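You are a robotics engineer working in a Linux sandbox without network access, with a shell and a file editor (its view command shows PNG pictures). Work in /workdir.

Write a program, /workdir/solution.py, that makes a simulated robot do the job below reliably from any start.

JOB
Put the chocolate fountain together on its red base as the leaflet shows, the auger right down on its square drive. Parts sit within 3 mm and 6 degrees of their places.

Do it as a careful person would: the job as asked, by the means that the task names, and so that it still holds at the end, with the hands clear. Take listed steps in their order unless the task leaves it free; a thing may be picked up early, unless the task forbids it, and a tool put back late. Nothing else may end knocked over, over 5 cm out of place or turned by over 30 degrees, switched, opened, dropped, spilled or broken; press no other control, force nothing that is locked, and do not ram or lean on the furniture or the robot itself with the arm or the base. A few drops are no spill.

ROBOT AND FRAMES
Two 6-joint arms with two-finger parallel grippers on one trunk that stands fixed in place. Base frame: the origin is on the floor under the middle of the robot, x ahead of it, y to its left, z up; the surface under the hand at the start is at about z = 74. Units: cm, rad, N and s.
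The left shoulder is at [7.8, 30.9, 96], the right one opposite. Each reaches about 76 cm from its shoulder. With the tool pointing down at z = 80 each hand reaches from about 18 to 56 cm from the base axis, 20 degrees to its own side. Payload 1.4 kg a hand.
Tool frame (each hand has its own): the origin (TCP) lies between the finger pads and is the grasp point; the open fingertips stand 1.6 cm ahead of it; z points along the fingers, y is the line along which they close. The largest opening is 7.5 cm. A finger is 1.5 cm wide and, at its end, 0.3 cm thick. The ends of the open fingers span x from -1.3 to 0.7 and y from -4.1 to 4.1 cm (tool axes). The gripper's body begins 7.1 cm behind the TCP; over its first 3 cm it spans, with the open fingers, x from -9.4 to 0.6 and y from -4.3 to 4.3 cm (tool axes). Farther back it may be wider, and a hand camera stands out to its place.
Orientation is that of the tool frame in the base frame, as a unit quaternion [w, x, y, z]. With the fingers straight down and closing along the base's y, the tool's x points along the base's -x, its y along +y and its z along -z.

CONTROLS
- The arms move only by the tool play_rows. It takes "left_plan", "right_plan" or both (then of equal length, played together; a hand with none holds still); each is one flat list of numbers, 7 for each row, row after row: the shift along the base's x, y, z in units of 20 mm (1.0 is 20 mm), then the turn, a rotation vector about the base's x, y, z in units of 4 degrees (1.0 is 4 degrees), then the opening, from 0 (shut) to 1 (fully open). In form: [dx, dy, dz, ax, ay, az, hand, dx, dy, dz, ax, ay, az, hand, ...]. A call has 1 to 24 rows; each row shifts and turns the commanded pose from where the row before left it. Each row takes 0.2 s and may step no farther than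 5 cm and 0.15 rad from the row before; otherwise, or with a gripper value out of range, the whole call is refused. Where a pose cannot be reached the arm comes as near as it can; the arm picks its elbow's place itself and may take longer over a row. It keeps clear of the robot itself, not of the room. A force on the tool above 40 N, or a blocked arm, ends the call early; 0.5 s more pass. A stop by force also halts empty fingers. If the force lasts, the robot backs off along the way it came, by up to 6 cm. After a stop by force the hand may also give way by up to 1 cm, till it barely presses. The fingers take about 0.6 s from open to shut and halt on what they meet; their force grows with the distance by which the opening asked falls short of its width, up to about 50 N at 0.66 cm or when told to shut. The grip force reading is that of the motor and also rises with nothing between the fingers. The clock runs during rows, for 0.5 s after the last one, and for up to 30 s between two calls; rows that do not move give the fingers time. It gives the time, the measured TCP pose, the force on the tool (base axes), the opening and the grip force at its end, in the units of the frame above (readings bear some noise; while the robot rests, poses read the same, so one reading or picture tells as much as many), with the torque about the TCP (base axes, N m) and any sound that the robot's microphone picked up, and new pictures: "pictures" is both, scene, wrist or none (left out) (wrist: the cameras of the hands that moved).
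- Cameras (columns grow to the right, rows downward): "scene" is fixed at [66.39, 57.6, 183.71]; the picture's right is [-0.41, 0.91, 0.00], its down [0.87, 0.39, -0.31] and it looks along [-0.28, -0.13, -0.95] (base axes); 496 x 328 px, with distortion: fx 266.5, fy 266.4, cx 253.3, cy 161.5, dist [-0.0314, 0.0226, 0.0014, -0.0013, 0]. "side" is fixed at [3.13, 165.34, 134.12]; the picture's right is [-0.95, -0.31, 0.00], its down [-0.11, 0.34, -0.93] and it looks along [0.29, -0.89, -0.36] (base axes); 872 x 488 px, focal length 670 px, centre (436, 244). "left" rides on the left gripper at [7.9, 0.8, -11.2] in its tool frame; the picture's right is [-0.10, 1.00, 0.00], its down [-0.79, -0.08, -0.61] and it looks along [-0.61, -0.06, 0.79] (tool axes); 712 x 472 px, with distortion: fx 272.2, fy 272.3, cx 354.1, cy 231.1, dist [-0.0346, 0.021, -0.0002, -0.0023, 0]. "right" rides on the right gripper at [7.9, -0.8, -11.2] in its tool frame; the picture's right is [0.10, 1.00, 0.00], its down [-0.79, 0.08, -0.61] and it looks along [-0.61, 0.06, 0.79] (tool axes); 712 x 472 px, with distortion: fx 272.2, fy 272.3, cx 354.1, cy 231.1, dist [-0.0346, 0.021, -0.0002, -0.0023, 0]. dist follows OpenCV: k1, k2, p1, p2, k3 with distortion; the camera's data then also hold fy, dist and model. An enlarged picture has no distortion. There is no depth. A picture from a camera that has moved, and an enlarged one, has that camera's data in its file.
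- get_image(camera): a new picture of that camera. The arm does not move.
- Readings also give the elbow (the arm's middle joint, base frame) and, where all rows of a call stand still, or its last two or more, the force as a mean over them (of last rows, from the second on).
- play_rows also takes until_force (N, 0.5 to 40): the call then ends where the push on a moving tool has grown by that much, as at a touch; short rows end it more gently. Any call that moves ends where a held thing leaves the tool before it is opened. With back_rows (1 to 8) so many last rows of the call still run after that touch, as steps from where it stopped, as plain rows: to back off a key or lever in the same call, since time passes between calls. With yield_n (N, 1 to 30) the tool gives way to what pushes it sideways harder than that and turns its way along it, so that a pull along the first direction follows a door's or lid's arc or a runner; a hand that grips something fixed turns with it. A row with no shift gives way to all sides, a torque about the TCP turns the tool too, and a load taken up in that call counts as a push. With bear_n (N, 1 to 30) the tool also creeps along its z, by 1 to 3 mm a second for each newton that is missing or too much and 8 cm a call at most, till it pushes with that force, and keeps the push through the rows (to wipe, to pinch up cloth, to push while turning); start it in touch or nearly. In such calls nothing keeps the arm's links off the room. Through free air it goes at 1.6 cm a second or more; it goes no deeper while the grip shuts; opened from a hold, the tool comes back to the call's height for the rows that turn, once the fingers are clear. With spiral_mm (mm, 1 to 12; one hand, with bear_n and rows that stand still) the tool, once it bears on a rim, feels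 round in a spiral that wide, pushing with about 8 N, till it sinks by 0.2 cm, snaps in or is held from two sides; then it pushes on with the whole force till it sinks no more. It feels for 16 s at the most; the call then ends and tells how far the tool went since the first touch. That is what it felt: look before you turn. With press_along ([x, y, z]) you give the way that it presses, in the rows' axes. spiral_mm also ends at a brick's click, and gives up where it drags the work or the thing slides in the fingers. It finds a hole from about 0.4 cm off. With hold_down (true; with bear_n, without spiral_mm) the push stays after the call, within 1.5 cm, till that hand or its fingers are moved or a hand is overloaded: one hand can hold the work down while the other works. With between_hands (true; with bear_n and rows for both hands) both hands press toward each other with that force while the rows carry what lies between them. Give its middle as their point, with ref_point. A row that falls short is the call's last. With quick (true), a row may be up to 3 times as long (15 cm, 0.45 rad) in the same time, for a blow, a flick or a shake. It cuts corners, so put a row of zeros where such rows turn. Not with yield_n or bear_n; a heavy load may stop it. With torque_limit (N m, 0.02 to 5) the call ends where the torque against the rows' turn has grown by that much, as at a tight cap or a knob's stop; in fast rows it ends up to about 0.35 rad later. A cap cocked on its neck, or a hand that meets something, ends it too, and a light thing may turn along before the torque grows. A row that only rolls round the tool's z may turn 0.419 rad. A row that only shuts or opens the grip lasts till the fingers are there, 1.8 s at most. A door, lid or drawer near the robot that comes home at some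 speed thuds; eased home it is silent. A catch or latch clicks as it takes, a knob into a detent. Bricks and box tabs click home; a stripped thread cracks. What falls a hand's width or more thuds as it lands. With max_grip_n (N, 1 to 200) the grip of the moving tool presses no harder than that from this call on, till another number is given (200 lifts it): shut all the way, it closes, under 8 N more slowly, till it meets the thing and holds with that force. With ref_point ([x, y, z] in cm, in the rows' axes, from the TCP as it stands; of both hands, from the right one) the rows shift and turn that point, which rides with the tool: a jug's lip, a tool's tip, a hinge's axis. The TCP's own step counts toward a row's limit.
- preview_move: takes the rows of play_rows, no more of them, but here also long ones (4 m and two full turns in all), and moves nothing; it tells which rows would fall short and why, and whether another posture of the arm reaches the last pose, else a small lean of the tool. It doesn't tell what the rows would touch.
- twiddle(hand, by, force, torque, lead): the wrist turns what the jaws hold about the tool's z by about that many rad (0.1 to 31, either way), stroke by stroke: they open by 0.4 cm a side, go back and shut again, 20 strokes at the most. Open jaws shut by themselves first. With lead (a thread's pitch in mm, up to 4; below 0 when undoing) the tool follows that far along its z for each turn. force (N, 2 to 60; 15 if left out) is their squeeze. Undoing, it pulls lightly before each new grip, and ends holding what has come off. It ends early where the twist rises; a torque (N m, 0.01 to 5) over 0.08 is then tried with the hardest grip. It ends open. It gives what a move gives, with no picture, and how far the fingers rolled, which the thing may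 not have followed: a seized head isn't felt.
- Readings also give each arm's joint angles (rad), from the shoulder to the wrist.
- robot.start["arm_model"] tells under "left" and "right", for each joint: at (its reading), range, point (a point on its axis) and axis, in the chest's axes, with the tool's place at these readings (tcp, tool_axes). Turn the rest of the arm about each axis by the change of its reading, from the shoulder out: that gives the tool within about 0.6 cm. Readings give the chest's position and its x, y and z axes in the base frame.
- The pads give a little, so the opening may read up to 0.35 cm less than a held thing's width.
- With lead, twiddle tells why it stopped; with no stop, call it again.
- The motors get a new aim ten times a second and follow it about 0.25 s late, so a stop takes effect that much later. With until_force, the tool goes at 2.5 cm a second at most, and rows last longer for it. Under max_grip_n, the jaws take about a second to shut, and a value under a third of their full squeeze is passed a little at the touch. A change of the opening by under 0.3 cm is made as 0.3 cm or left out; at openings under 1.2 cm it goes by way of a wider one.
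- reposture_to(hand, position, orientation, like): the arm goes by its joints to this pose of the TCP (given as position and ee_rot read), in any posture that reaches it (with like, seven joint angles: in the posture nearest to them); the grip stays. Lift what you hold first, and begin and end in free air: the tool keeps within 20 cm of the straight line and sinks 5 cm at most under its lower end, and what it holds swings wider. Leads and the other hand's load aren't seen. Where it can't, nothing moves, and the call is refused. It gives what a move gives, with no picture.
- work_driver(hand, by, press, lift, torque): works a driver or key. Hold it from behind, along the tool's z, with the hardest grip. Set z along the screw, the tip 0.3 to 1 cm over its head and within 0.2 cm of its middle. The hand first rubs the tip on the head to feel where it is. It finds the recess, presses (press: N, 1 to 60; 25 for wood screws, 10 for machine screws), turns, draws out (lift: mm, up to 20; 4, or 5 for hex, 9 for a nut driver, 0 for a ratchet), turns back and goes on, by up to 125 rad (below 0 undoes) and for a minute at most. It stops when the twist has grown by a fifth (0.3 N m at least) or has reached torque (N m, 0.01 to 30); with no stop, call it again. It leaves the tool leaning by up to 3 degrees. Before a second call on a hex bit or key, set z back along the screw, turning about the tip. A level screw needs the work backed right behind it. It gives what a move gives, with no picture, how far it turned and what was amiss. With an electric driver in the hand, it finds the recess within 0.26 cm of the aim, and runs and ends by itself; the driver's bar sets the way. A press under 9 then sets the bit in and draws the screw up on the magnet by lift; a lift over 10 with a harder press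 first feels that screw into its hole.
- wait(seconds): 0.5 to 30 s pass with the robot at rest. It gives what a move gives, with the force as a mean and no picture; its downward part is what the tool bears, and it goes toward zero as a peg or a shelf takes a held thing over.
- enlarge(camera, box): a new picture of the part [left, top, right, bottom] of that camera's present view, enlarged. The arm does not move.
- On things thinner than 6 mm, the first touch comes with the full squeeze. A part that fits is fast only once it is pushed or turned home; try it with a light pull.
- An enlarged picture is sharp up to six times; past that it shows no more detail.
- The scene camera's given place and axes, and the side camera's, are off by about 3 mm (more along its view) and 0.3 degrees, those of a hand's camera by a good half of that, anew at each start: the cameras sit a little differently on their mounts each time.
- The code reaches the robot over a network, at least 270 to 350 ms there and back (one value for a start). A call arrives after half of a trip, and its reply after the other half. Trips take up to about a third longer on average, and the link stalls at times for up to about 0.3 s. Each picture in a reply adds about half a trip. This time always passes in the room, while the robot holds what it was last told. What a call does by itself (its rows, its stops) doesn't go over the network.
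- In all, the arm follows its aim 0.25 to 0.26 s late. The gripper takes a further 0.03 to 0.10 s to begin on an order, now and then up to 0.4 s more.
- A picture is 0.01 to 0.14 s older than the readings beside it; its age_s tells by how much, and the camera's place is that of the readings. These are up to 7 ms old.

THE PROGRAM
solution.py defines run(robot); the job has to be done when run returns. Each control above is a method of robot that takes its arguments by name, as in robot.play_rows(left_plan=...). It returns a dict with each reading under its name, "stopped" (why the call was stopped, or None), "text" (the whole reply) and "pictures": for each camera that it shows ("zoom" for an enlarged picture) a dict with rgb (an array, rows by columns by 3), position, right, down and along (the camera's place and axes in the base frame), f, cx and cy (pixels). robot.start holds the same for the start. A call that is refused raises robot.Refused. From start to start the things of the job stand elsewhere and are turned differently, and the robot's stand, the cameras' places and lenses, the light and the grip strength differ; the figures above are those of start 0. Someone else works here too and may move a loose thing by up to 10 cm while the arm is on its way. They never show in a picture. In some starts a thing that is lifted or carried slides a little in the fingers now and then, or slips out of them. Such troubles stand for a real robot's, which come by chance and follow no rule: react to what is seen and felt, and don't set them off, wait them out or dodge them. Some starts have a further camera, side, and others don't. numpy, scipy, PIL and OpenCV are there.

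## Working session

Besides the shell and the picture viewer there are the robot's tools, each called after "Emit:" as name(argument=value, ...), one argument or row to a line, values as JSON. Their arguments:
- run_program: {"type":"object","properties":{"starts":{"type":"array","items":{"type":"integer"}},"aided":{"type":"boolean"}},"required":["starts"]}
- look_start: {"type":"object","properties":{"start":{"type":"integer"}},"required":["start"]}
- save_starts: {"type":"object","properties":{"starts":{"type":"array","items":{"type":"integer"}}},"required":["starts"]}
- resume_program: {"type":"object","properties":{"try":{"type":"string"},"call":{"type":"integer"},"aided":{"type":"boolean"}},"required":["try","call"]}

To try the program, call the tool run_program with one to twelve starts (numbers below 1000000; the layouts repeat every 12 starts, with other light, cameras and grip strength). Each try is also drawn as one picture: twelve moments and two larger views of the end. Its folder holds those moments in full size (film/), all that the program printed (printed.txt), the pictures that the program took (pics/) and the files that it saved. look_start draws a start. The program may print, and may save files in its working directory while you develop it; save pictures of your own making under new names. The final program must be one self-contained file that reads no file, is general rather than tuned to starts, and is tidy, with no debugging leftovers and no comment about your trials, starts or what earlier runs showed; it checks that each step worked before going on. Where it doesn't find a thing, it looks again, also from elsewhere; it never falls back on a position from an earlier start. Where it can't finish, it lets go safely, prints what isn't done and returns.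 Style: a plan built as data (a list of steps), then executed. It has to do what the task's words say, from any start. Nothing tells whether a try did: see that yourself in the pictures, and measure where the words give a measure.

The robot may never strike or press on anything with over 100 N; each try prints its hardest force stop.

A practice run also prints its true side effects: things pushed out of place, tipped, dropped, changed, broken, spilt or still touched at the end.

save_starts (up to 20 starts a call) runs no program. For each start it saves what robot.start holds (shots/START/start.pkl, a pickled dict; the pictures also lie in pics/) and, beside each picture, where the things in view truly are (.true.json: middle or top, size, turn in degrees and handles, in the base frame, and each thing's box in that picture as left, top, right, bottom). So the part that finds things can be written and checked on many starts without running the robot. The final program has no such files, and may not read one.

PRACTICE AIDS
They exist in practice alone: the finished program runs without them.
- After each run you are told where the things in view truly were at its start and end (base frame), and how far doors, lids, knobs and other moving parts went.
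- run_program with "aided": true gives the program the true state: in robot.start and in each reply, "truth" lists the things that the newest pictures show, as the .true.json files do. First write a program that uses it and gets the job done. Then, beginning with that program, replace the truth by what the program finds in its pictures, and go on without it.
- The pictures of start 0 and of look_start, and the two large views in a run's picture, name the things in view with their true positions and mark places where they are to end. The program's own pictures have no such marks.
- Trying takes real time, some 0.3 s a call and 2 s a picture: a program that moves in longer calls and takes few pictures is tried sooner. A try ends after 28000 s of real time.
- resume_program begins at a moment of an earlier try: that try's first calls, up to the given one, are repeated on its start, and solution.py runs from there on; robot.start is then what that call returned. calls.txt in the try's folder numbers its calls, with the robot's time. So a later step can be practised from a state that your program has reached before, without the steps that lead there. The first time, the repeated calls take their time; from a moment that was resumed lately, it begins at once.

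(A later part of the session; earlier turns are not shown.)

Emit:
run_program(
  starts=[300,301,302,303,304,305,306,307,308,309,310,311],
)

```text
start 300: the program ran to its end; ended at 665 s after 440 calls; force stops 0; side effects: none; picture: runs/033_start300/film.png
truly, at the start (base frame, cm): fountain base middle [38.1, 51.8, 79.1], turned -83.0 degrees; fountain bowl middle [35.5, 72.9, 76.1], turned -176.0 degrees; fountain auger middle [27.3, 23.1, 83.2], turned -87.0 degrees; fountain tower middle [22.8, 52.8, 81.7], turned -172.0 degrees; large fountain tier middle [40.7, 34.6, 75.6], turned -90.0 degrees; middle fountain tier middle [48.8, 14.4, 75.6], turned -132.0 degrees; small fountain tier middle [58.2, 49.8, 75.6], turned -110.0 degrees; fountain crown middle [52.2, 83.7, 75.3], turned -61.0 degrees; peg board middle [27.0, 28.1, 75.1], turned -87.0 degrees
truly, at the end (base frame, cm): fountain base middle [38.1, 51.8, 79.1], turned -83.0 degrees; fountain bowl middle [38.5, 51.8, 83.1], turned 159.0 degrees; fountain auger middle [38.5, 51.8, 91.0], turned 7.0 degrees; fountain tower middle [38.6, 51.8, 89.1], turned 120.0 degrees; large fountain tier middle [38.6, 51.9, 86.9], turned -113.0 degrees; middle fountain tier middle [38.6, 51.8, 90.1], turned -77.0 degrees; small fountain tier middle [38.6, 51.9, 93.1], turned -111.0 degrees; fountain crown middle [38.6, 51.8, 97.1], turned -39.0 degrees; press barrel middle [28.5, -66.0, 79.0], turned -90.0 degrees
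bowl: the crown is out of reach for that grasp
bowl: the crown is not where it was

start 301: the program ran to its end; ended at 1585 s after 1044 calls; force stops 0; side effects: fountain tower is still touched; picture: runs/033_start301/film.png
truly, at the start (base frame, cm): fountain base middle [39.4, 45.4, 79.1], turned -92.0 degrees; fountain bowl middle [30.4, 72.4, 76.1], turned -60.0 degrees; fountain auger middle [29.4, 15.2, 83.2], turned -85.0 degrees; fountain tower middle [26.4, 44.2, 81.7], turned -3.0 degrees; large fountain tier middle [47.8, 27.0, 75.6], turned -76.0 degrees; middle fountain tier middle [43.0, 4.1, 75.6], turned 27.0 degrees; small fountain tier middle [52.1, 60.4, 75.6], turned -82.0 degrees; fountain crown middle [54.1, 41.2, 75.3], turned 168.0 degrees; peg board middle [28.9, 20.1, 75.1], turned -85.0 degrees
truly, at the end (base frame, cm): fountain base middle [39.4, 45.4, 79.1], turned -92.0 degrees; fountain bowl middle [39.8, 45.4, 83.1], turned -176.0 degrees; fountain auger middle [39.8, 45.4, 91.0], turned -3.0 degrees; fountain tower middle [21.1, 43.7, 81.5], turned -6.0 degrees; large fountain tier middle [47.8, 27.0, 75.6], turned -76.0 degrees; middle fountain tier middle [43.0, 4.1, 75.6], turned 27.0 degrees; small fountain tier middle [52.1, 60.4, 75.6], turned -82.0 degrees; fountain crown middle [54.1, 41.2, 75.3], turned 168.0 degrees; press barrel middle [28.5, -71.0, 79.0], turned -90.0 degrees; press piston middle [28.5, -60.0, 75.5], turned -90.0 degrees; barrel seal middle [28.5, -49.0, 74.2], turned -90.0 degrees
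bowl: the bowl is not where it was
bowl: the auger has been moved
tower: the tower is not where it was
tower: the tower cannot be taken as it seems to lie
tower: the tower cannot be taken as it seems to lie
tower: the tower is not where it was
tower: the tower is not where it was
tower: the tower cannot be taken as it seems to lie
Not fitted: tower, large, middle, small, crown (cannot find the tower)

start 302: the program ran to its end; ended at 742 s after 462 calls; force stops 0; side effects: none; picture: runs/033_start302/film.png
truly, at the start (base frame, cm): fountain base middle [48.0, 9.7, 79.1], turned -132.0 degrees; fountain bowl middle [64.5, 26.2, 76.1], turned 38.0 degrees; fountain auger middle [22.9, -8.3, 83.2], turned -146.0 degrees; fountain tower middle [29.9, -6.7, 82.7], turned -142.0 degrees; large fountain tier middle [55.5, -18.7, 75.6], turned 54.0 degrees; middle fountain tier middle [36.3, -24.3, 75.6], turned -126.0 degrees; small fountain tier middle [64.1, -6.4, 75.6], turned -42.0 degrees; fountain crown middle [76.1, 10.3, 75.3], turned 43.0 degrees; peg board middle [27.0, -5.4, 75.1], turned -146.0 degrees
truly, at the end (base frame, cm): fountain base middle [48.0, 9.7, 79.1], turned -132.0 degrees; fountain bowl middle [48.3, 9.5, 83.1], turned 14.0 degrees; fountain auger middle [48.4, 9.5, 91.0], turned -132.0 degrees; fountain tower middle [48.4, 9.5, 89.1], turned -107.0 degrees; large fountain tier middle [48.4, 9.5, 86.9], turned 103.0 degrees; middle fountain tier middle [48.4, 9.5, 90.1], turned -92.0 degrees; small fountain tier middle [48.4, 9.6, 93.1], turned -17.0 degrees; fountain crown middle [48.4, 9.5, 97.1], turned 58.0 degrees; barrel seal middle [-21.6, -54.8, 74.2], turned -135.0 degrees; leaflet middle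 [-1.5, -93.2, 87.3], turned -135.0 degrees; parts block middle [-21.6, -70.4, 75.5], turned -135.0 degrees

start 303: the program ran to its end; ended at 1184 s after 977 calls; force stops 0; side effects: fountain crown on the floor; picture: runs/033_start303/film.png
truly, at the start (base frame, cm): fountain base middle [51.5, 6.5, 79.1], turned -137.0 degrees; fountain bowl middle [66.6, 25.4, 76.1], turned -53.0 degrees; fountain auger middle [25.8, -5.8, 83.2], turned -138.0 degrees; fountain tower middle [43.3, 17.0, 81.7], turned -29.0 degrees; large fountain tier middle [41.3, -15.1, 75.6], turned -130.0 degrees; middle fountain tier middle [34.6, -35.8, 75.6], turned -20.0 degrees; small fountain tier middle [66.3, -7.0, 75.6], turned 131.0 degrees; fountain crown middle [72.9, 3.8, 75.3], turned 77.0 degrees; peg board middle [29.5, -2.5, 75.1], turned -138.0 degrees
truly, at the end (base frame, cm): fountain base middle [51.5, 6.5, 79.1], turned -137.0 degrees; fountain bowl middle [51.8, 6.2, 83.1], turned -64.0 degrees; fountain auger middle [51.7, 6.2, 91.0], turned -141.0 degrees; fountain tower middle [51.8, 6.2, 89.1], turned -34.0 degrees; large fountain tier middle [51.8, 6.2, 86.9], turned -107.0 degrees; middle fountain tier middle [51.8, 6.2, 90.1], turned 60.0 degrees; small fountain tier middle [51.8, 6.1, 93.1], turned 146.0 degrees; fountain crown middle [29.5, 31.6, 2.3], turned 98.0 degrees; leaflet middle [-1.5, -93.2, 87.3], turned -135.0 degrees
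bowl: the bowl is not where it was
crown: the crown is not where it was
crown: the crown is not where it was
crown: the crown cannot be taken as it seems to lie
crown: the crown cannot be taken as it seems to lie
crown: the crown cannot be taken as it seems to lie
crown: the crown cannot be taken as it seems to lie
crown: the crown cannot be taken as it seems to lie
crown: the crown is not where it was
crown: the crown cannot be taken as it seems to lie
crown: the crown cannot be taken as it seems to lie
crown: the crown is not where it was
crown: the crown cannot be taken as it seems to lie
Not fitted: crown (too many setbacks)

start 304: the program ran to its end; ended at 676 s after 391 calls; force stops 0; side effects: none; picture: runs/033_start304/film.png
truly, at the start (base frame, cm): fountain base middle [37.8, 45.4, 79.1], turned -86.0 degrees; fountain bowl middle [32.5, 70.1, 76.1], turned -86.0 degrees; fountain auger middle [29.2, 16.7, 83.2], turned -90.0 degrees; fountain tower middle [30.1, 22.1, 82.7], turned -106.0 degrees; large fountain tier middle [42.0, 28.0, 75.6], turned -91.0 degrees; middle fountain tier middle [56.9, 10.4, 75.6], turned 120.0 degrees; small fountain tier middle [57.9, 55.4, 75.6], turned -106.0 degrees; fountain crown middle [58.5, 71.1, 75.3], turned 85.0 degrees; peg board middle [29.2, 21.7, 75.1], turned -90.0 degrees
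truly, at the end (base frame, cm): fountain base middle [37.8, 45.4, 79.1], turned -86.0 degrees; fountain bowl middle [38.3, 45.4, 83.1], turned -118.0 degrees; fountain auger middle [38.2, 45.4, 91.0], turned 4.0 degrees; fountain tower middle [38.3, 45.5, 89.1], turned -31.0 degrees; large fountain tier middle [38.4, 45.5, 86.9], turned -136.0 degrees; middle fountain tier middle [38.4, 45.5, 90.1], turned 160.0 degrees; small fountain tier middle [38.3, 45.5, 93.1], turned -61.0 degrees; fountain crown middle [38.4, 45.5, 97.1], turned 70.0 degrees; press barrel middle [28.5, -71.0, 79.0], turned -90.0 degrees

start 305: the program ran to its end; ended at 740 s after 463 calls; force stops 0; side effects: none; picture: runs/033_start305/film.png
truly, at the start (base frame, cm): fountain base middle [51.1, 6.6, 79.1], turned -137.0 degrees; fountain bowl middle [64.0, 25.0, 76.1], turned -135.0 degrees; fountain auger middle [25.0, -8.8, 83.2], turned -144.0 degrees; fountain tower middle [37.3, 11.7, 81.7], turned -160.0 degrees; large fountain tier middle [49.6, -18.9, 75.6], turned -144.0 degrees; middle fountain tier middle [30.4, -26.8, 75.6], turned -23.0 degrees; small fountain tier middle [71.6, 8.7, 75.6], turned 52.0 degrees; fountain crown middle [59.9, -4.0, 75.3], turned -38.0 degrees; peg board middle [29.0, -5.9, 75.1], turned -144.0 degrees
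truly, at the end (base frame, cm): fountain base middle [51.1, 6.6, 79.1], turned -137.0 degrees; fountain bowl middle [51.5, 6.3, 83.1], turned -175.0 degrees; fountain auger middle [51.4, 6.2, 91.0], turned -139.0 degrees; fountain tower middle [51.5, 6.2, 89.1], turned -159.0 degrees; large fountain tier middle [51.6, 6.3, 86.9], turned -109.0 degrees; middle fountain tier middle [51.6, 6.2, 90.1], turned 6.0 degrees; small fountain tier middle [51.5, 6.3, 93.1], turned 61.0 degrees; fountain crown middle [51.5, 6.2, 97.1], turned -68.0 degrees; leaflet middle [-1.5, -93.2, 87.3], turned -135.0 degrees

start 306: the program ran to its end; ended at 749 s after 469 calls; force stops 0; side effects: none; picture: runs/033_start306/film.png
truly, at the start (base frame, cm): fountain base middle [51.9, 10.7, 79.1], turned 39.0 degrees; fountain bowl middle [67.6, 28.7, 76.1], turned -38.0 degrees; fountain auger middle [27.9, -6.1, 83.2], turned -137.0 degrees; fountain tower middle [35.1, 4.7, 82.7], turned 51.0 degrees; large fountain tier middle [46.0, -13.8, 75.6], turned 53.0 degrees; middle fountain tier middle [32.3, -24.1, 75.6], turned -140.0 degrees; small fountain tier middle [66.8, -5.7, 75.6], turned -74.0 degrees; fountain crown middle [77.7, 12.2, 75.3], turned 136.0 degrees; peg board middle [31.6, -2.6, 75.1], turned -137.0 degrees
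truly, at the end (base frame, cm): fountain base middle [51.9, 10.7, 79.1], turned 39.0 degrees; fountain bowl middle [51.7, 11.1, 83.1], turned -59.0 degrees; fountain auger middle [51.7, 11.0, 91.0], turned -142.0 degrees; fountain tower middle [51.8, 11.1, 89.1], turned 71.0 degrees; large fountain tier middle [51.8, 11.1, 86.9], turned 83.0 degrees; middle fountain tier middle [51.8, 11.1, 90.1], turned -100.0 degrees; small fountain tier middle [51.8, 11.1, 93.1], turned -74.0 degrees; fountain crown middle [51.7, 11.1, 97.1], turned 154.0 degrees; leaflet middle [-1.5, -93.2, 87.3], turned -135.0 degrees

start 307: the program ran to its end; ended at 720 s after 454 calls; force stops 0; side effects: none; picture: runs/033_start307/film.png
truly, at the start (base frame, cm): fountain base middle [50.8, 9.1, 79.1], turned -153.0 degrees; fountain bowl middle [65.5, 29.1, 76.1], turned 169.0 degrees; fountain auger middle [25.7, -5.8, 83.2], turned -132.0 degrees; fountain tower middle [36.5, -10.5, 81.7], turned -136.0 degrees; large fountain tier middle [46.0, -18.9, 75.6], turned -39.0 degrees; middle fountain tier middle [31.0, -32.0, 75.6], turned -162.0 degrees; small fountain tier middle [69.0, -0.3, 75.6], turned -9.0 degrees; fountain crown middle [79.7, 19.5, 75.3], turned 136.0 degrees; peg board middle [29.1, -2.1, 75.1], turned -132.0 degrees
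truly, at the end (base frame, cm): fountain base middle [50.8, 9.1, 79.1], turned -153.0 degrees; fountain bowl middle [51.0, 8.7, 83.1], turned 143.0 degrees; fountain auger middle [51.1, 8.7, 91.0], turned -63.0 degrees; fountain tower middle [51.1, 8.6, 89.1], turned -107.0 degrees; large fountain tier middle [51.1, 8.6, 86.9], turned -14.0 degrees; middle fountain tier middle [51.1, 8.6, 90.1], turned -117.0 degrees; small fountain tier middle [51.1, 8.7, 93.1], turned 2.0 degrees; fountain crown middle [51.1, 8.6, 97.1], turned 141.0 degrees; star die middle [-18.0, -66.8, 77.1], turned -135.0 degrees; leaflet middle [-1.5, -93.2, 87.3], turned -135.0 degrees; barrel seal middle [-21.6, -54.8, 74.2], turned -135.0 degrees; parts block middle [-21.6, -70.4, 75.5], turned -135.0 degrees

start 308: the program ran to its end; ended at 827 s after 504 calls; force stops 0; side effects: none; picture: runs/033_start308/film.png
truly, at the start (base frame, cm): fountain base middle [46.9, 8.8, 79.1], turned -134.0 degrees; fountain bowl middle [65.7, 29.3, 76.1], turned 164.0 degrees; fountain auger middle [27.2, -6.2, 83.2], turned -164.0 degrees; fountain tower middle [33.1, -24.3, 76.2], turned 177.0 degrees; large fountain tier middle [54.5, -17.1, 75.6], turned 119.0 degrees; middle fountain tier middle [24.2, -22.1, 75.6], turned 136.0 degrees; small fountain tier middle [68.8, 2.8, 75.6], turned -6.0 degrees; fountain crown middle [79.8, 19.3, 75.3], turned -39.0 degrees; peg board middle [32.0, -4.9, 75.1], turned -164.0 degrees
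truly, at the end (base frame, cm): fountain base middle [46.9, 8.8, 79.1], turned -134.0 degrees; fountain bowl middle [47.3, 8.5, 83.1], turned 140.0 degrees; fountain auger middle [47.3, 8.5, 91.0], turned -135.0 degrees; fountain tower middle [47.3, 8.5, 89.1], turned 35.0 degrees; large fountain tier middle [47.3, 8.6, 86.9], turned 155.0 degrees; middle fountain tier middle [47.4, 8.5, 90.1], turned -159.0 degrees; small fountain tier middle [47.4, 8.6, 93.1], turned 4.0 degrees; fountain crown middle [47.4, 8.6, 97.1], turned -11.0 degrees; star die middle [-18.0, -66.8, 77.1], turned -135.0 degrees; leaflet middle [-1.5, -93.2, 87.3], turned -135.0 degrees; parts block middle [-21.6, -70.4, 75.5], turned -135.0 degrees
bowl: the crown is out of reach for that grasp

start 309: the program ran to its end; ended at 671 s after 406 calls; force stops 0; side effects: none; picture: runs/033_start309/film.png
truly, at the start (base frame, cm): fountain base middle [40.2, 46.8, 79.1], turned -85.0 degrees; fountain bowl middle [38.3, 78.7, 76.1], turned -77.0 degrees; fountain auger middle [33.2, 16.6, 83.2], turned -91.0 degrees; fountain tower middle [31.0, 23.3, 82.7], turned -71.0 degrees; large fountain tier middle [52.9, 27.9, 75.6], turned -117.0 degrees; middle fountain tier middle [53.1, 9.6, 75.6], turned -76.0 degrees; small fountain tier middle [58.9, 50.2, 75.6], turned -63.0 degrees; fountain crown middle [58.2, 78.1, 75.3], turned 77.0 degrees; peg board middle [33.3, 21.6, 75.1], turned -91.0 degrees
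truly, at the end (base frame, cm): fountain base middle [40.2, 46.8, 79.1], turned -85.0 degrees; fountain bowl middle [40.7, 46.9, 83.1], turned -112.0 degrees; fountain auger middle [40.7, 46.8, 91.0], turned -83.0 degrees; fountain tower middle [40.7, 46.9, 89.1], turned -7.0 degrees; large fountain tier middle [40.8, 46.9, 86.9], turned -122.0 degrees; middle fountain tier middle [40.8, 46.9, 90.1], turned -27.0 degrees; small fountain tier middle [40.8, 46.9, 93.1], turned -88.0 degrees; fountain crown middle [40.7, 47.0, 97.1], turned 121.0 degrees

start 310: the program ran to its end; ended at 772 s after 475 calls; force stops 0; side effects: none; picture: runs/033_start310/film.png
truly, at the start (base frame, cm): fountain base middle [51.1, 6.9, 79.1], turned -136.0 degrees; fountain bowl middle [63.6, 27.8, 76.1], turned -84.0 degrees; fountain auger middle [26.9, -7.4, 83.2], turned -160.0 degrees; fountain tower middle [41.0, 17.0, 81.7], turned 178.0 degrees; large fountain tier middle [48.6, -17.8, 75.6], turned 52.0 degrees; middle fountain tier middle [36.9, -30.7, 75.6], turned 127.0 degrees; small fountain tier middle [63.9, -3.8, 75.6], turned 174.0 degrees; fountain crown middle [73.0, 8.0, 75.3], turned -134.0 degrees; peg board middle [31.6, -5.7, 75.1], turned -160.0 degrees
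truly, at the end (base frame, cm): fountain base middle [51.1, 6.9, 79.1], turned -136.0 degrees; fountain bowl middle [51.4, 6.6, 83.1], turned -109.0 degrees; fountain auger middle [51.4, 6.6, 91.0], turned -140.0 degrees; fountain tower middle [51.5, 6.6, 89.1], turned 173.0 degrees; large fountain tier middle [51.5, 6.7, 86.9], turned 72.0 degrees; middle fountain tier middle [51.5, 6.6, 90.1], turned 163.0 degrees; small fountain tier middle [51.5, 6.7, 93.1], turned 163.0 degrees; fountain crown middle [51.5, 6.6, 97.1], turned 165.0 degrees; star die middle [-18.0, -66.8, 77.1], turned -135.0 degrees; leaflet middle [-1.5, -93.2, 87.3], turned -135.0 degrees; parts block middle [-21.6, -70.4, 75.5], turned -135.0 degrees
bowl: the crown is out of reach for that grasp

start 311: the program ran to its end; ended at 925 s after 553 calls; force stops 0; side effects: none; picture: runs/033_start311/film.png
truly, at the start (base frame, cm): fountain base middle [53.6, 8.4, 79.1], turned 137.0 degrees; fountain bowl middle [69.0, 24.9, 76.1], turned -146.0 degrees; fountain auger middle [24.4, -9.0, 83.2], turned -134.0 degrees; fountain tower middle [34.1, 10.3, 81.7], turned -176.0 degrees; large fountain tier middle [51.6, -16.4, 75.6], turned -138.0 degrees; middle fountain tier middle [40.1, -26.7, 75.6], turned -126.0 degrees; small fountain tier middle [64.3, -7.7, 75.6], turned -155.0 degrees; fountain crown middle [71.4, 0.7, 75.3], turned -75.0 degrees; peg board middle [27.9, -5.4, 75.1], turned -134.0 degrees
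truly, at the end (base frame, cm): fountain base middle [53.6, 8.4, 79.1], turned 137.0 degrees; fountain bowl middle [53.4, 8.1, 83.1], turned -155.0 degrees; fountain auger middle [53.4, 8.2, 91.0], turned -133.0 degrees; fountain tower middle [53.5, 8.1, 89.1], turned -172.0 degrees; large fountain tier middle [53.5, 8.2, 86.9], turned -106.0 degrees; middle fountain tier middle [53.5, 8.1, 90.1], turned -86.0 degrees; small fountain tier middle [53.5, 8.2, 93.1], turned -133.0 degrees; fountain crown middle [53.5, 8.1, 97.1], turned 24.0 degrees; leaflet middle [-1.5, -93.2, 87.3], turned -135.0 degrees
small: the small is not where it was
```

View /workdir/runs/033_start301/film.png

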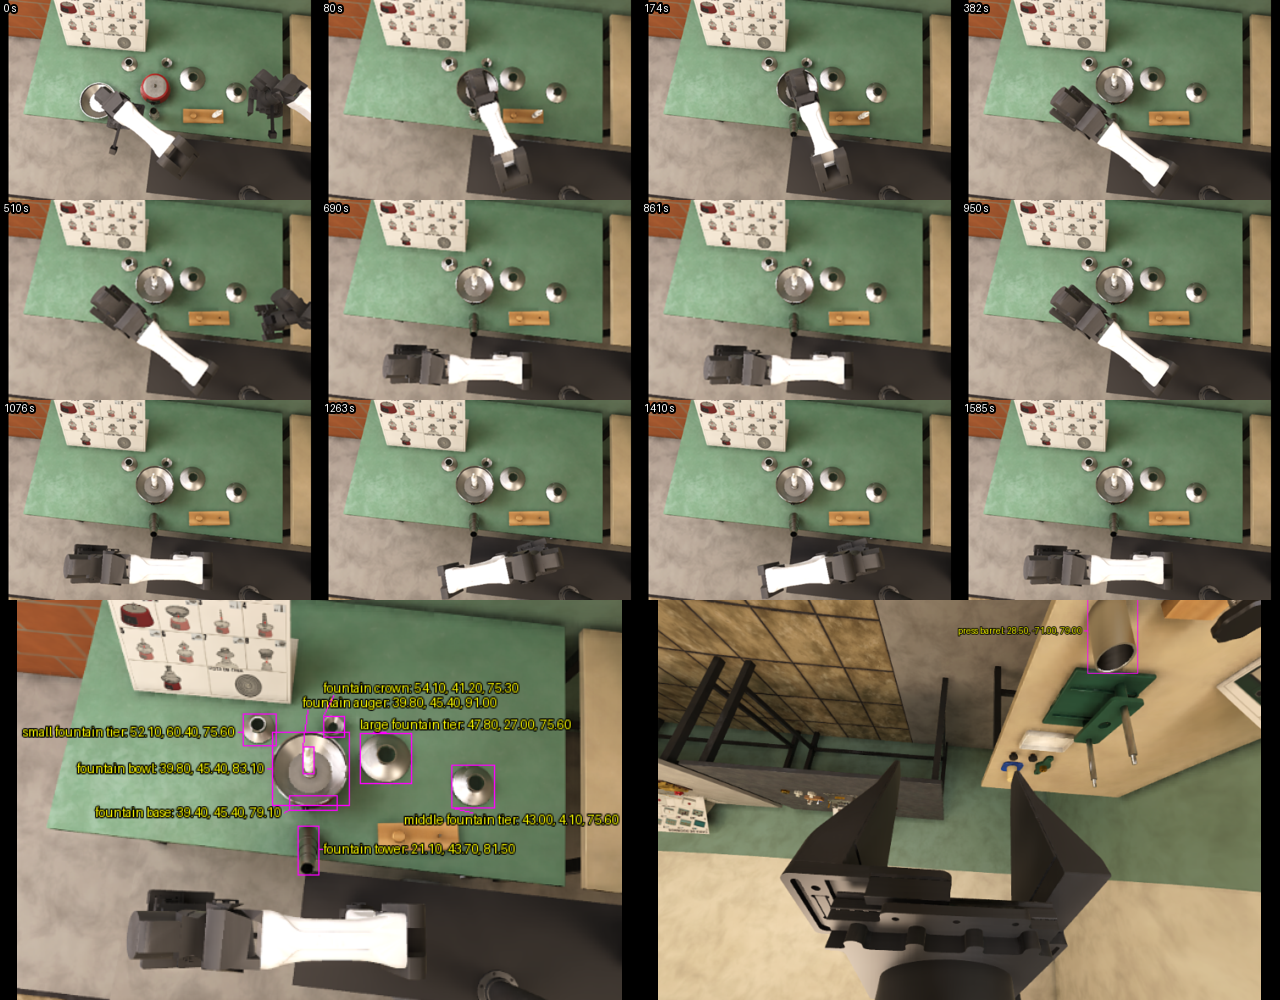

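View /workdir/runs/033_start303/film.png

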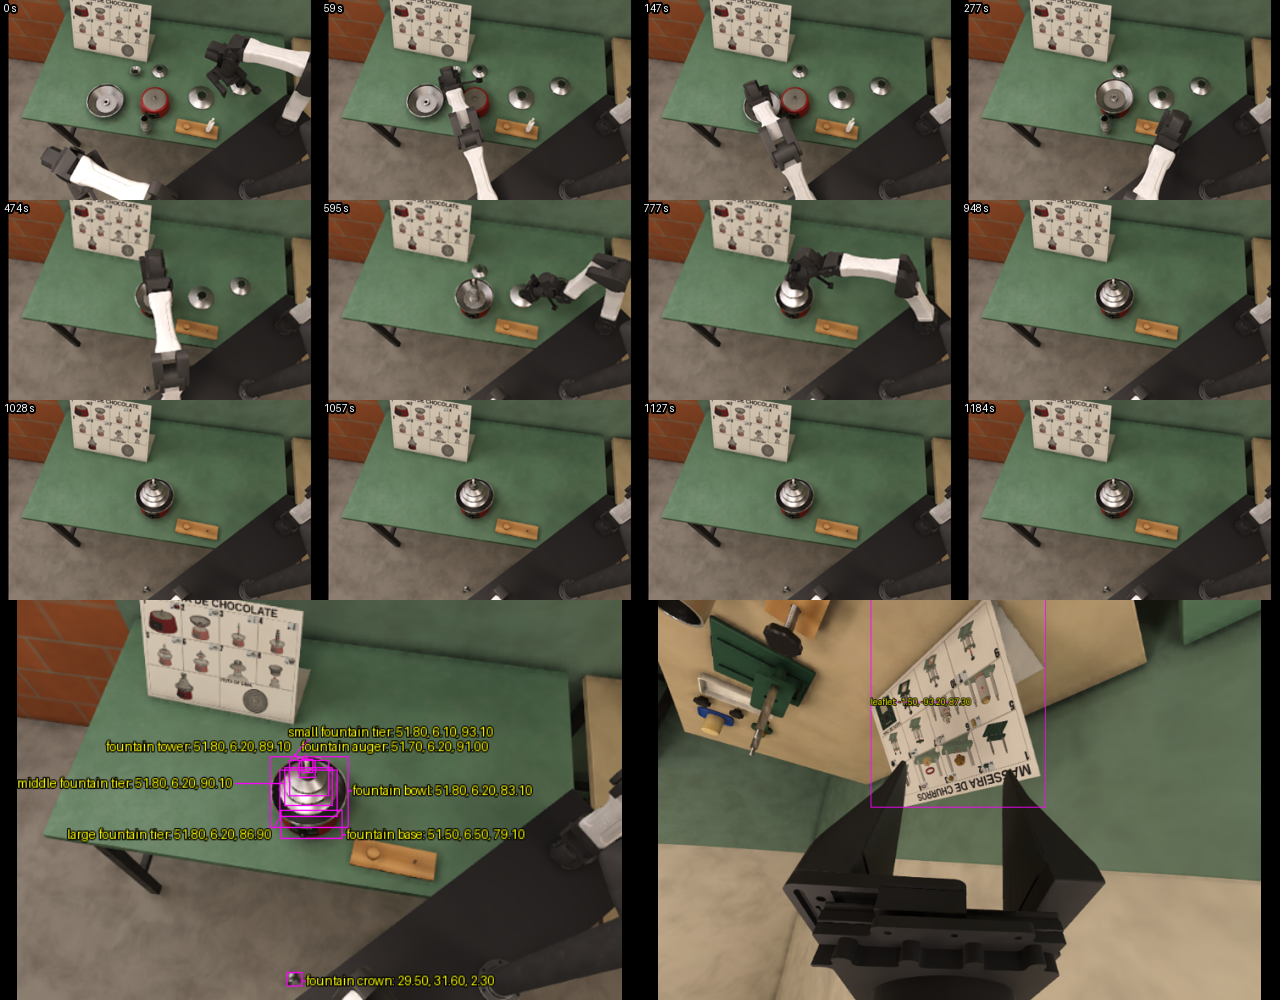

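```bash
cd /workdir && cp solution.py dev/solution_033.py && cp -r src dev/src_033 && ls runs/033_start301 && ls runs/033_start301/pics | wc -l && cat dev/hook.py && cat dev/tr.sh
```

```text
calls.txt
film
film.png
pics
printed.txt
solution.py
1654


# ---- development hook
import pickle, time, os, traceback
import builtins
_TRACE = []
def tprint(*a):
    if not _TRACE: _TRACE.append(open('trace.txt', 'w'))
    builtins.print(*a, file=_TRACE[0], flush=True)
def print(*a):
    builtins.print(*a); tprint('###', *a)
class Tap:
    def __init__(s, robot):
        s.r, s.start, s.Refused, s.log, s.truth, s.n = robot, robot.start, robot.Refused, [], {}, 0
        s.file = open('log.pkl', 'wb'); pickle.dump(robot.start, s.file); s.note(robot.start); s.spent = {}; s.time = 0; s.last = robot.start
    def note(s, r):
        for t in r.get('truth') or []: s.truth[t['name']] = t
        s.fresh = {t['name'] for t in r.get('truth') or []}
    def __getattr__(s, name):
        def call(**k):
            t0 = time.time(); r = getattr(s.r, name)(**k); s.n += 1; s.spent[name] = s.spent.get(name, 0) + time.time() - t0
            if r.get('pictures'): s.note(r)
            keep = dict(r); keep['pictures'] = {c: {**p, 'rgb': cv2.imencode('.png', p['rgb'])[1]} for c, p in (r.get('pictures') or {}).items()}
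            pickle.dump(('call', (name, k, keep)), s.file); s.last = r; s.time = r.get('time_s', getattr(s, 'time', 0))
            if r.get('stopped'): print('   STOPPED', s.n, r['stopped'][:70])
            return r
        return call
LONG={'base':'fountain base','bowl':'fountain bowl','auger':'fountain auger','tower':'fountain tower','large':'large fountain tier','middle':'middle fountain tier','small':'small fountain tier','crown':'fountain crown','board':'peg board'}
def versus(tap, name, T):
    t = tap.truth.get(LONG.get(name))
    if t is None or name == 'drive': return ''
    c = apply(T, [0, 0, t['size'][2] / 2]); g = np.array(t['centre'], float)
    if name == 'base': g[:2] += rot([0, 0, t['yaw'] * DEG])[:2, 1] * 0.4
    return f"err{np.round(c - g, 2).tolist()} tilt {lean(T) / DEG:.1f}/{t['tilt']}" + (f" yaw {wrap(yaw(T) - t['yaw'] * DEG) / DEG:.0f}" if name in ('auger', 'board') else '')
def overlay(view, fits, fn):
    im = cv2.resize(np.clip((view.image / 16) ** 2 - 12, 0, 255).astype(np.uint8), None, fx=1.5, fy=1.5, interpolation=cv2.INTER_CUBIC)
    for name, (parts, others, col, txt) in fits.items():
        p, _ = outline(view, parts, others)
        px = (view.project(p) + .5) * 1.5 - .5
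        for a in px: cv2.circle(im, tuple((a * 16).astype(int)), 8, col, -1, cv2.LINE_AA, 4)
        if len(px): cv2.putText(im, txt, tuple(px.mean(0).astype(int)), 0, .45, (255, 255, 0), 1, cv2.LINE_AA)
    cv2.putText(im, fn, (4, 14), 0, .5, (255, 255, 0), 1, cv2.LINE_AA)
    cv2.imwrite(fn, im[..., ::-1], [cv2.IMWRITE_JPEG_QUALITY, 85])
def snapshot(w):
    return dict(poses=dict(w.poses), doubt=w.doubt.copy(), fountain=list(w.fountain), arms=[{k: copy(v) for k, v in a.__dict__.items() if k not in ('robot', 'chain', 'grip')} for a in w.arms])
SNAPS = []
_look = World.look
def look(self, arm, *a, **k):
    tap = self.robot; pickle.dump(('snap', (tap.n, arm.side, snapshot(self))), tap.file); before = arm.tool; hold = arm.hold
    view, fits = _look(self, arm, *a, **k)
    d = arm.tool[:3, 3] - before[:3, 3]
    tprint(f"  look {tap.n} {arm.side[0]} w{arm.width} {np.round(arm.tool[:3, 3], 1).tolist()} corr {np.round(d, 2).tolist()} {np.linalg.norm(rotvec(arm.tool[:3, :3] @ before[:3, :3].T)) / DEG:.2f}deg", ' '.join(f"{n}:{f.support:.2f}/{f.count}" for n, f in fits.items()))
    if arm.load and hold is not None:
        T = arm.tool @ arm.hold
        tprint(f"      held {arm.load} off seat {np.round((T - seat_of(next(s for s in PLAN if s.part == arm.load), self.poses))[:3, 3], 2).tolist()} moved {np.round(arm.tool[:3, :3] @ (arm.hold - hold)[:3, 3], 2).tolist()} {np.linalg.norm(rotvec(arm.hold[:3, :3] @ hold[:3, :3].T)) / DEG:.1f}deg", versus(tap, arm.load, T) if LONG[arm.load] in tap.fresh else '', '|', versus(tap, self.fountain[-1], self.poses[self.fountain[-1]]).split(' tilt')[0])
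    riders = view.riders; view.riders = riders[:4]; show = {}
    for n, f in fits.items():
        T = arm.tool @ arm.hold if n == arm.load else self.poses.get(n, f.pose)
        show[n] = ([(SHAPES[n], T)], self.others(n) + ([(SHAPES[arm.load], arm.tool @ arm.hold)] if arm.load and n != arm.load else []), (0, 255, 255) if n == arm.load else (255, 0, 255) if f.merit > .45 else (255, 0, 0), f"{n} {f.support:.2f}")
    overlay(view, show, f"look{tap.n:04d}.jpg"); view.riders = riders
    return view, fits
World.look = look
_search = Fit.search
def _hunt(self, name, *a, _h=World.hunt, **k):
    seen = []; outer = Fit.search
    def search(f, *aa, **kk):
        r = _search(f, *aa, **kk); seen.append(r); return r
    Fit.search = search; t0 = time.time()
    try: ok = _h(self, name, *a, **k)
    finally: Fit.search = outer
    tprint(f"  hunt {self.robot.n} {name} {bool(ok)} {time.time() - t0:.1f}s", [(*np.round(f.pose[:2, 3]).astype(int).tolist(), round(float(f.merit), 2)) for f in seen], versus(self.robot, name, ok.pose) if ok else '')
    return ok
World.hunt = _hunt
def _glance(self, _g=Hands.glance):
    seen = []; names = self.world.loose; t0 = time.time()
    def search(f, *aa, **kk):
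        r = _search(f, *aa, **kk); seen.append(r); return r
    Fit.search = search
    try: _g(self)
    finally:
        Fit.search = _search
        tprint(f"  glance {self.world.robot.n} {time.time() - t0:.1f}s", ' '.join(f"{n}:{f.support:.2f}/{f.count}" for n, f in zip(names, seen)))
Hands.glance = _glance
def _trace(cls, name):
    f = getattr(cls, name)
    def g(self, *a, **k):
        tap = getattr(self, 'world', self).robot
        def s(x):
            if isinstance(x, Choice): return f"{x.arm.side} t{np.arccos(-x.grasp[2, 2]) / DEG:.0f} c{x.cost:.1f} w{x.grip.width}"
            if isinstance(x, Step): return x.part
            if isinstance(x, Arm): return x.side
            if isinstance(x, np.ndarray): return np.round(x[:3, 3], 2).tolist() if x.shape == (4, 4) else ''
            return '' if callable(x) or isinstance(x, View) else round(x, 2) if isinstance(x, float) else x
        tprint(f"{name} {tap.n} t={getattr(tap, 'time', 0):.0f}", *[s(x) for x in a]); r = f(self, *a, **k)
        if name == 'read_turn': tprint('   turn', a[2], round(r.merit, 2), round(yaw(r.pose) / DEG % 90, 1), np.round(r.twist, 2), versus(tap, a[2], r.pose)); overlay(r.view, {'d': (r.parts, [], (255, 0, 255), '')}, f'look{tap.n:04d}_turn.jpg')
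        return r
    setattr(cls, name, g)
for _n in 'rake take set_down lower put_away seat thread home inspect park chase read_twirl'.split(): _trace(Job, _n)
_trace(World, 'read_turn')
_carry = Arm.carry
def carry(self, T, pace=0.7, learn=True):
    _carry(self, T, pace, learn); d = self.held - T
    tprint(f"        carry {self.robot.n} z{T[2, 3] - 74:.2f} miss {np.round(d[:3, 3] * 10).astype(int).tolist()}{'' if learn else ' *'}")
Arm.carry = carry
_run = run
def run(robot):
    tap = Tap(robot); t0 = time.time()
    try: _run(tap)
    except Exception: print(traceback.format_exc())
    finally:
        print(f'real {time.time() - t0:.0f}s calls {tap.n} cpu {time.process_time():.0f}', {k: round(v) for k, v in tap.spent.items()})
        tap.file.close()
#!/bin/bash
# tr.sh RUN FROM TO [width]: trace lines between two call numbers
f=$(ls -d /workdir/runs/$(printf %03d ${1%/*})_start${1#*/})/trace.txt
awk -v a=$2 -v b=$3 '{ if ($2 ~ /^[0-9]+$/) n=$2; if (n>=a && n<=b) print }' $f | grep -v "^ *carry" | sed 's/np.float64//g' | cut -c1-${4:-190}
```

```bash
cd /workdir && sed -n 1,110p runs/033_start303/calls.txt | cut -c1-150; ls runs/033_start303/pics | grep png | head -80 | tr '\n' ' '
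```

```text
1 3.3 s play_rows
2 6.7 s play_rows
3 11.3 s play_rows
4 15.7 s play_rows
5 16.0 s get_image
6 16.9 s enlarge
7 18.1 s enlarge
8 19.1 s enlarge
9 20.2 s enlarge
10 21.2 s enlarge
11 22.1 s enlarge
12 23.2 s enlarge
13 26.7 s enlarge
14 27.3 s enlarge
15 27.9 s enlarge
16 28.5 s enlarge
17 29.1 s enlarge
18 30.4 s enlarge
19 31.7 s enlarge
20 38.8 s play_rows
21 44.0 s play_rows
22 44.3 s get_image
23 46.0 s wait
24 46.3 s get_image
25 49.6 s play_rows
26 49.9 s get_image
27 51.7 s wait
28 52.0 s get_image
29 54.0 s play_rows
30 58.5 s play_rows
31 58.8 s get_image
32 60.5 s wait
33 60.8 s get_image
34 63.3 s play_rows
35 64.6 s wait
36 64.8 s get_image
37 67.0 s play_rows
38 68.3 s wait
39 68.7 s get_image
40 70.4 s play_rows
41 72.6 s play_rows
42 73.9 s wait
43 75.2 s wait
44 75.5 s get_image
45 81.5 s play_rows
46 81.8 s get_image
47 83.6 s wait
48 83.9 s get_image
49 86.6 s play_rows
50 88.6 s play_rows
51 89.6 s play_rows
52 91.0 s play_rows
53 93.4 s play_rows
54 94.7 s wait
55 95.0 s get_image
56 97.1 s play_rows
57 101.8 s play_rows
58 102.0 s get_image
59 103.9 s wait
60 104.2 s get_image
61 106.6 s play_rows
62 107.9 s wait
63 108.2 s get_image
64 110.7 s play_rows
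65 112.0 s wait
66 112.3 s get_image
67 114.1 s play_rows
68 116.3 s play_rows
69 117.7 s wait
70 118.0 s get_image
71 121.3 s play_rows
72 123.3 s play_rows
73 128.4 s play_rows
74 133.2 s play_rows
75 133.5 s get_image
76 134.2 s enlarge
77 136.6 s play_rows
78 141.7 s play_rows
79 146.5 s play_rows
80 146.8 s get_image
81 148.5 s wait
82 148.8 s get_image
83 151.3 s play_rows
84 152.6 s wait
85 152.9 s get_image
86 162.3 s play_rows
87 163.3 s play_rows
88 164.4 s play_rows
89 165.7 s wait
90 166.0 s get_image
91 178.0 s play_rows
92 179.0 s play_rows
93 180.9 s play_rows
94 183.1 s play_rows
95 184.4 s wait
96 184.7 s get_image
97 199.1 s play_rows
98 199.5 s get_image
99 200.4 s enlarge
100 201.0 s enlarge
101 201.5 s enlarge
102 202.1 s enlarge
103 202.7 s enlarge
104 203.4 s enlarge
105 203.9 s enlarge
106 204.5 s enlarge
107 205.0 s enlarge
108 205.5 s enlarge
109 206.7 s enlarge
110 207.2 s enlarge
000_left.png 000_right.png 000_scene.png 000_side.png 007_scene.png 008_zoom.png 009_zoom.png 010_zoom.png 011_zoom.png 012_zoom.png 014_zoom.png 015_zoom.png 016_zoom.png 018_zoom.png 019_zoom.png 020_zoom.png 021_zoom.png 022_zoom.png 023_zoom.png 028_scene.png 030_left.png 033_scene.png 035_left.png 039_scene.png 041_left.png 045_left.png 048_left.png 054_left.png 058_scene.png 060_left.png 069_left.png 073_scene.png 075_left.png 079_left.png 082_left.png 087_left.png 094_scene.png 095_zoom.png 1003_scene.png 1004_zoom.png 1005_zoom.png 1006_zoom.png 1007_zoom.png 1008_zoom.png 1009_zoom.png 100_scene.png 1010_zoom.png 1011_zoom.png 1012_zoom.png 1013_zoom.png 1014_zoom.png 1015_zoom.png 1016_zoom.png 1017_zoom.png 1018_zoom.png 102_left.png 105_left.png 111_left.png 118_left.png 121_scene.png 122_zoom.png 123_zoom.png 124_zoom.png 125_zoom.png 126_zoom.png 127_zoom.png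 128_zoom.png 129_zoom.png 130_zoom.png 131_zoom.png 132_zoom.png 133_zoom.png 134_zoom.png 135_zoom.png 136_zoom.png 139_left.png 141_scene.png 142_zoom.png 143_zoom.png 144_zoom.png 
```

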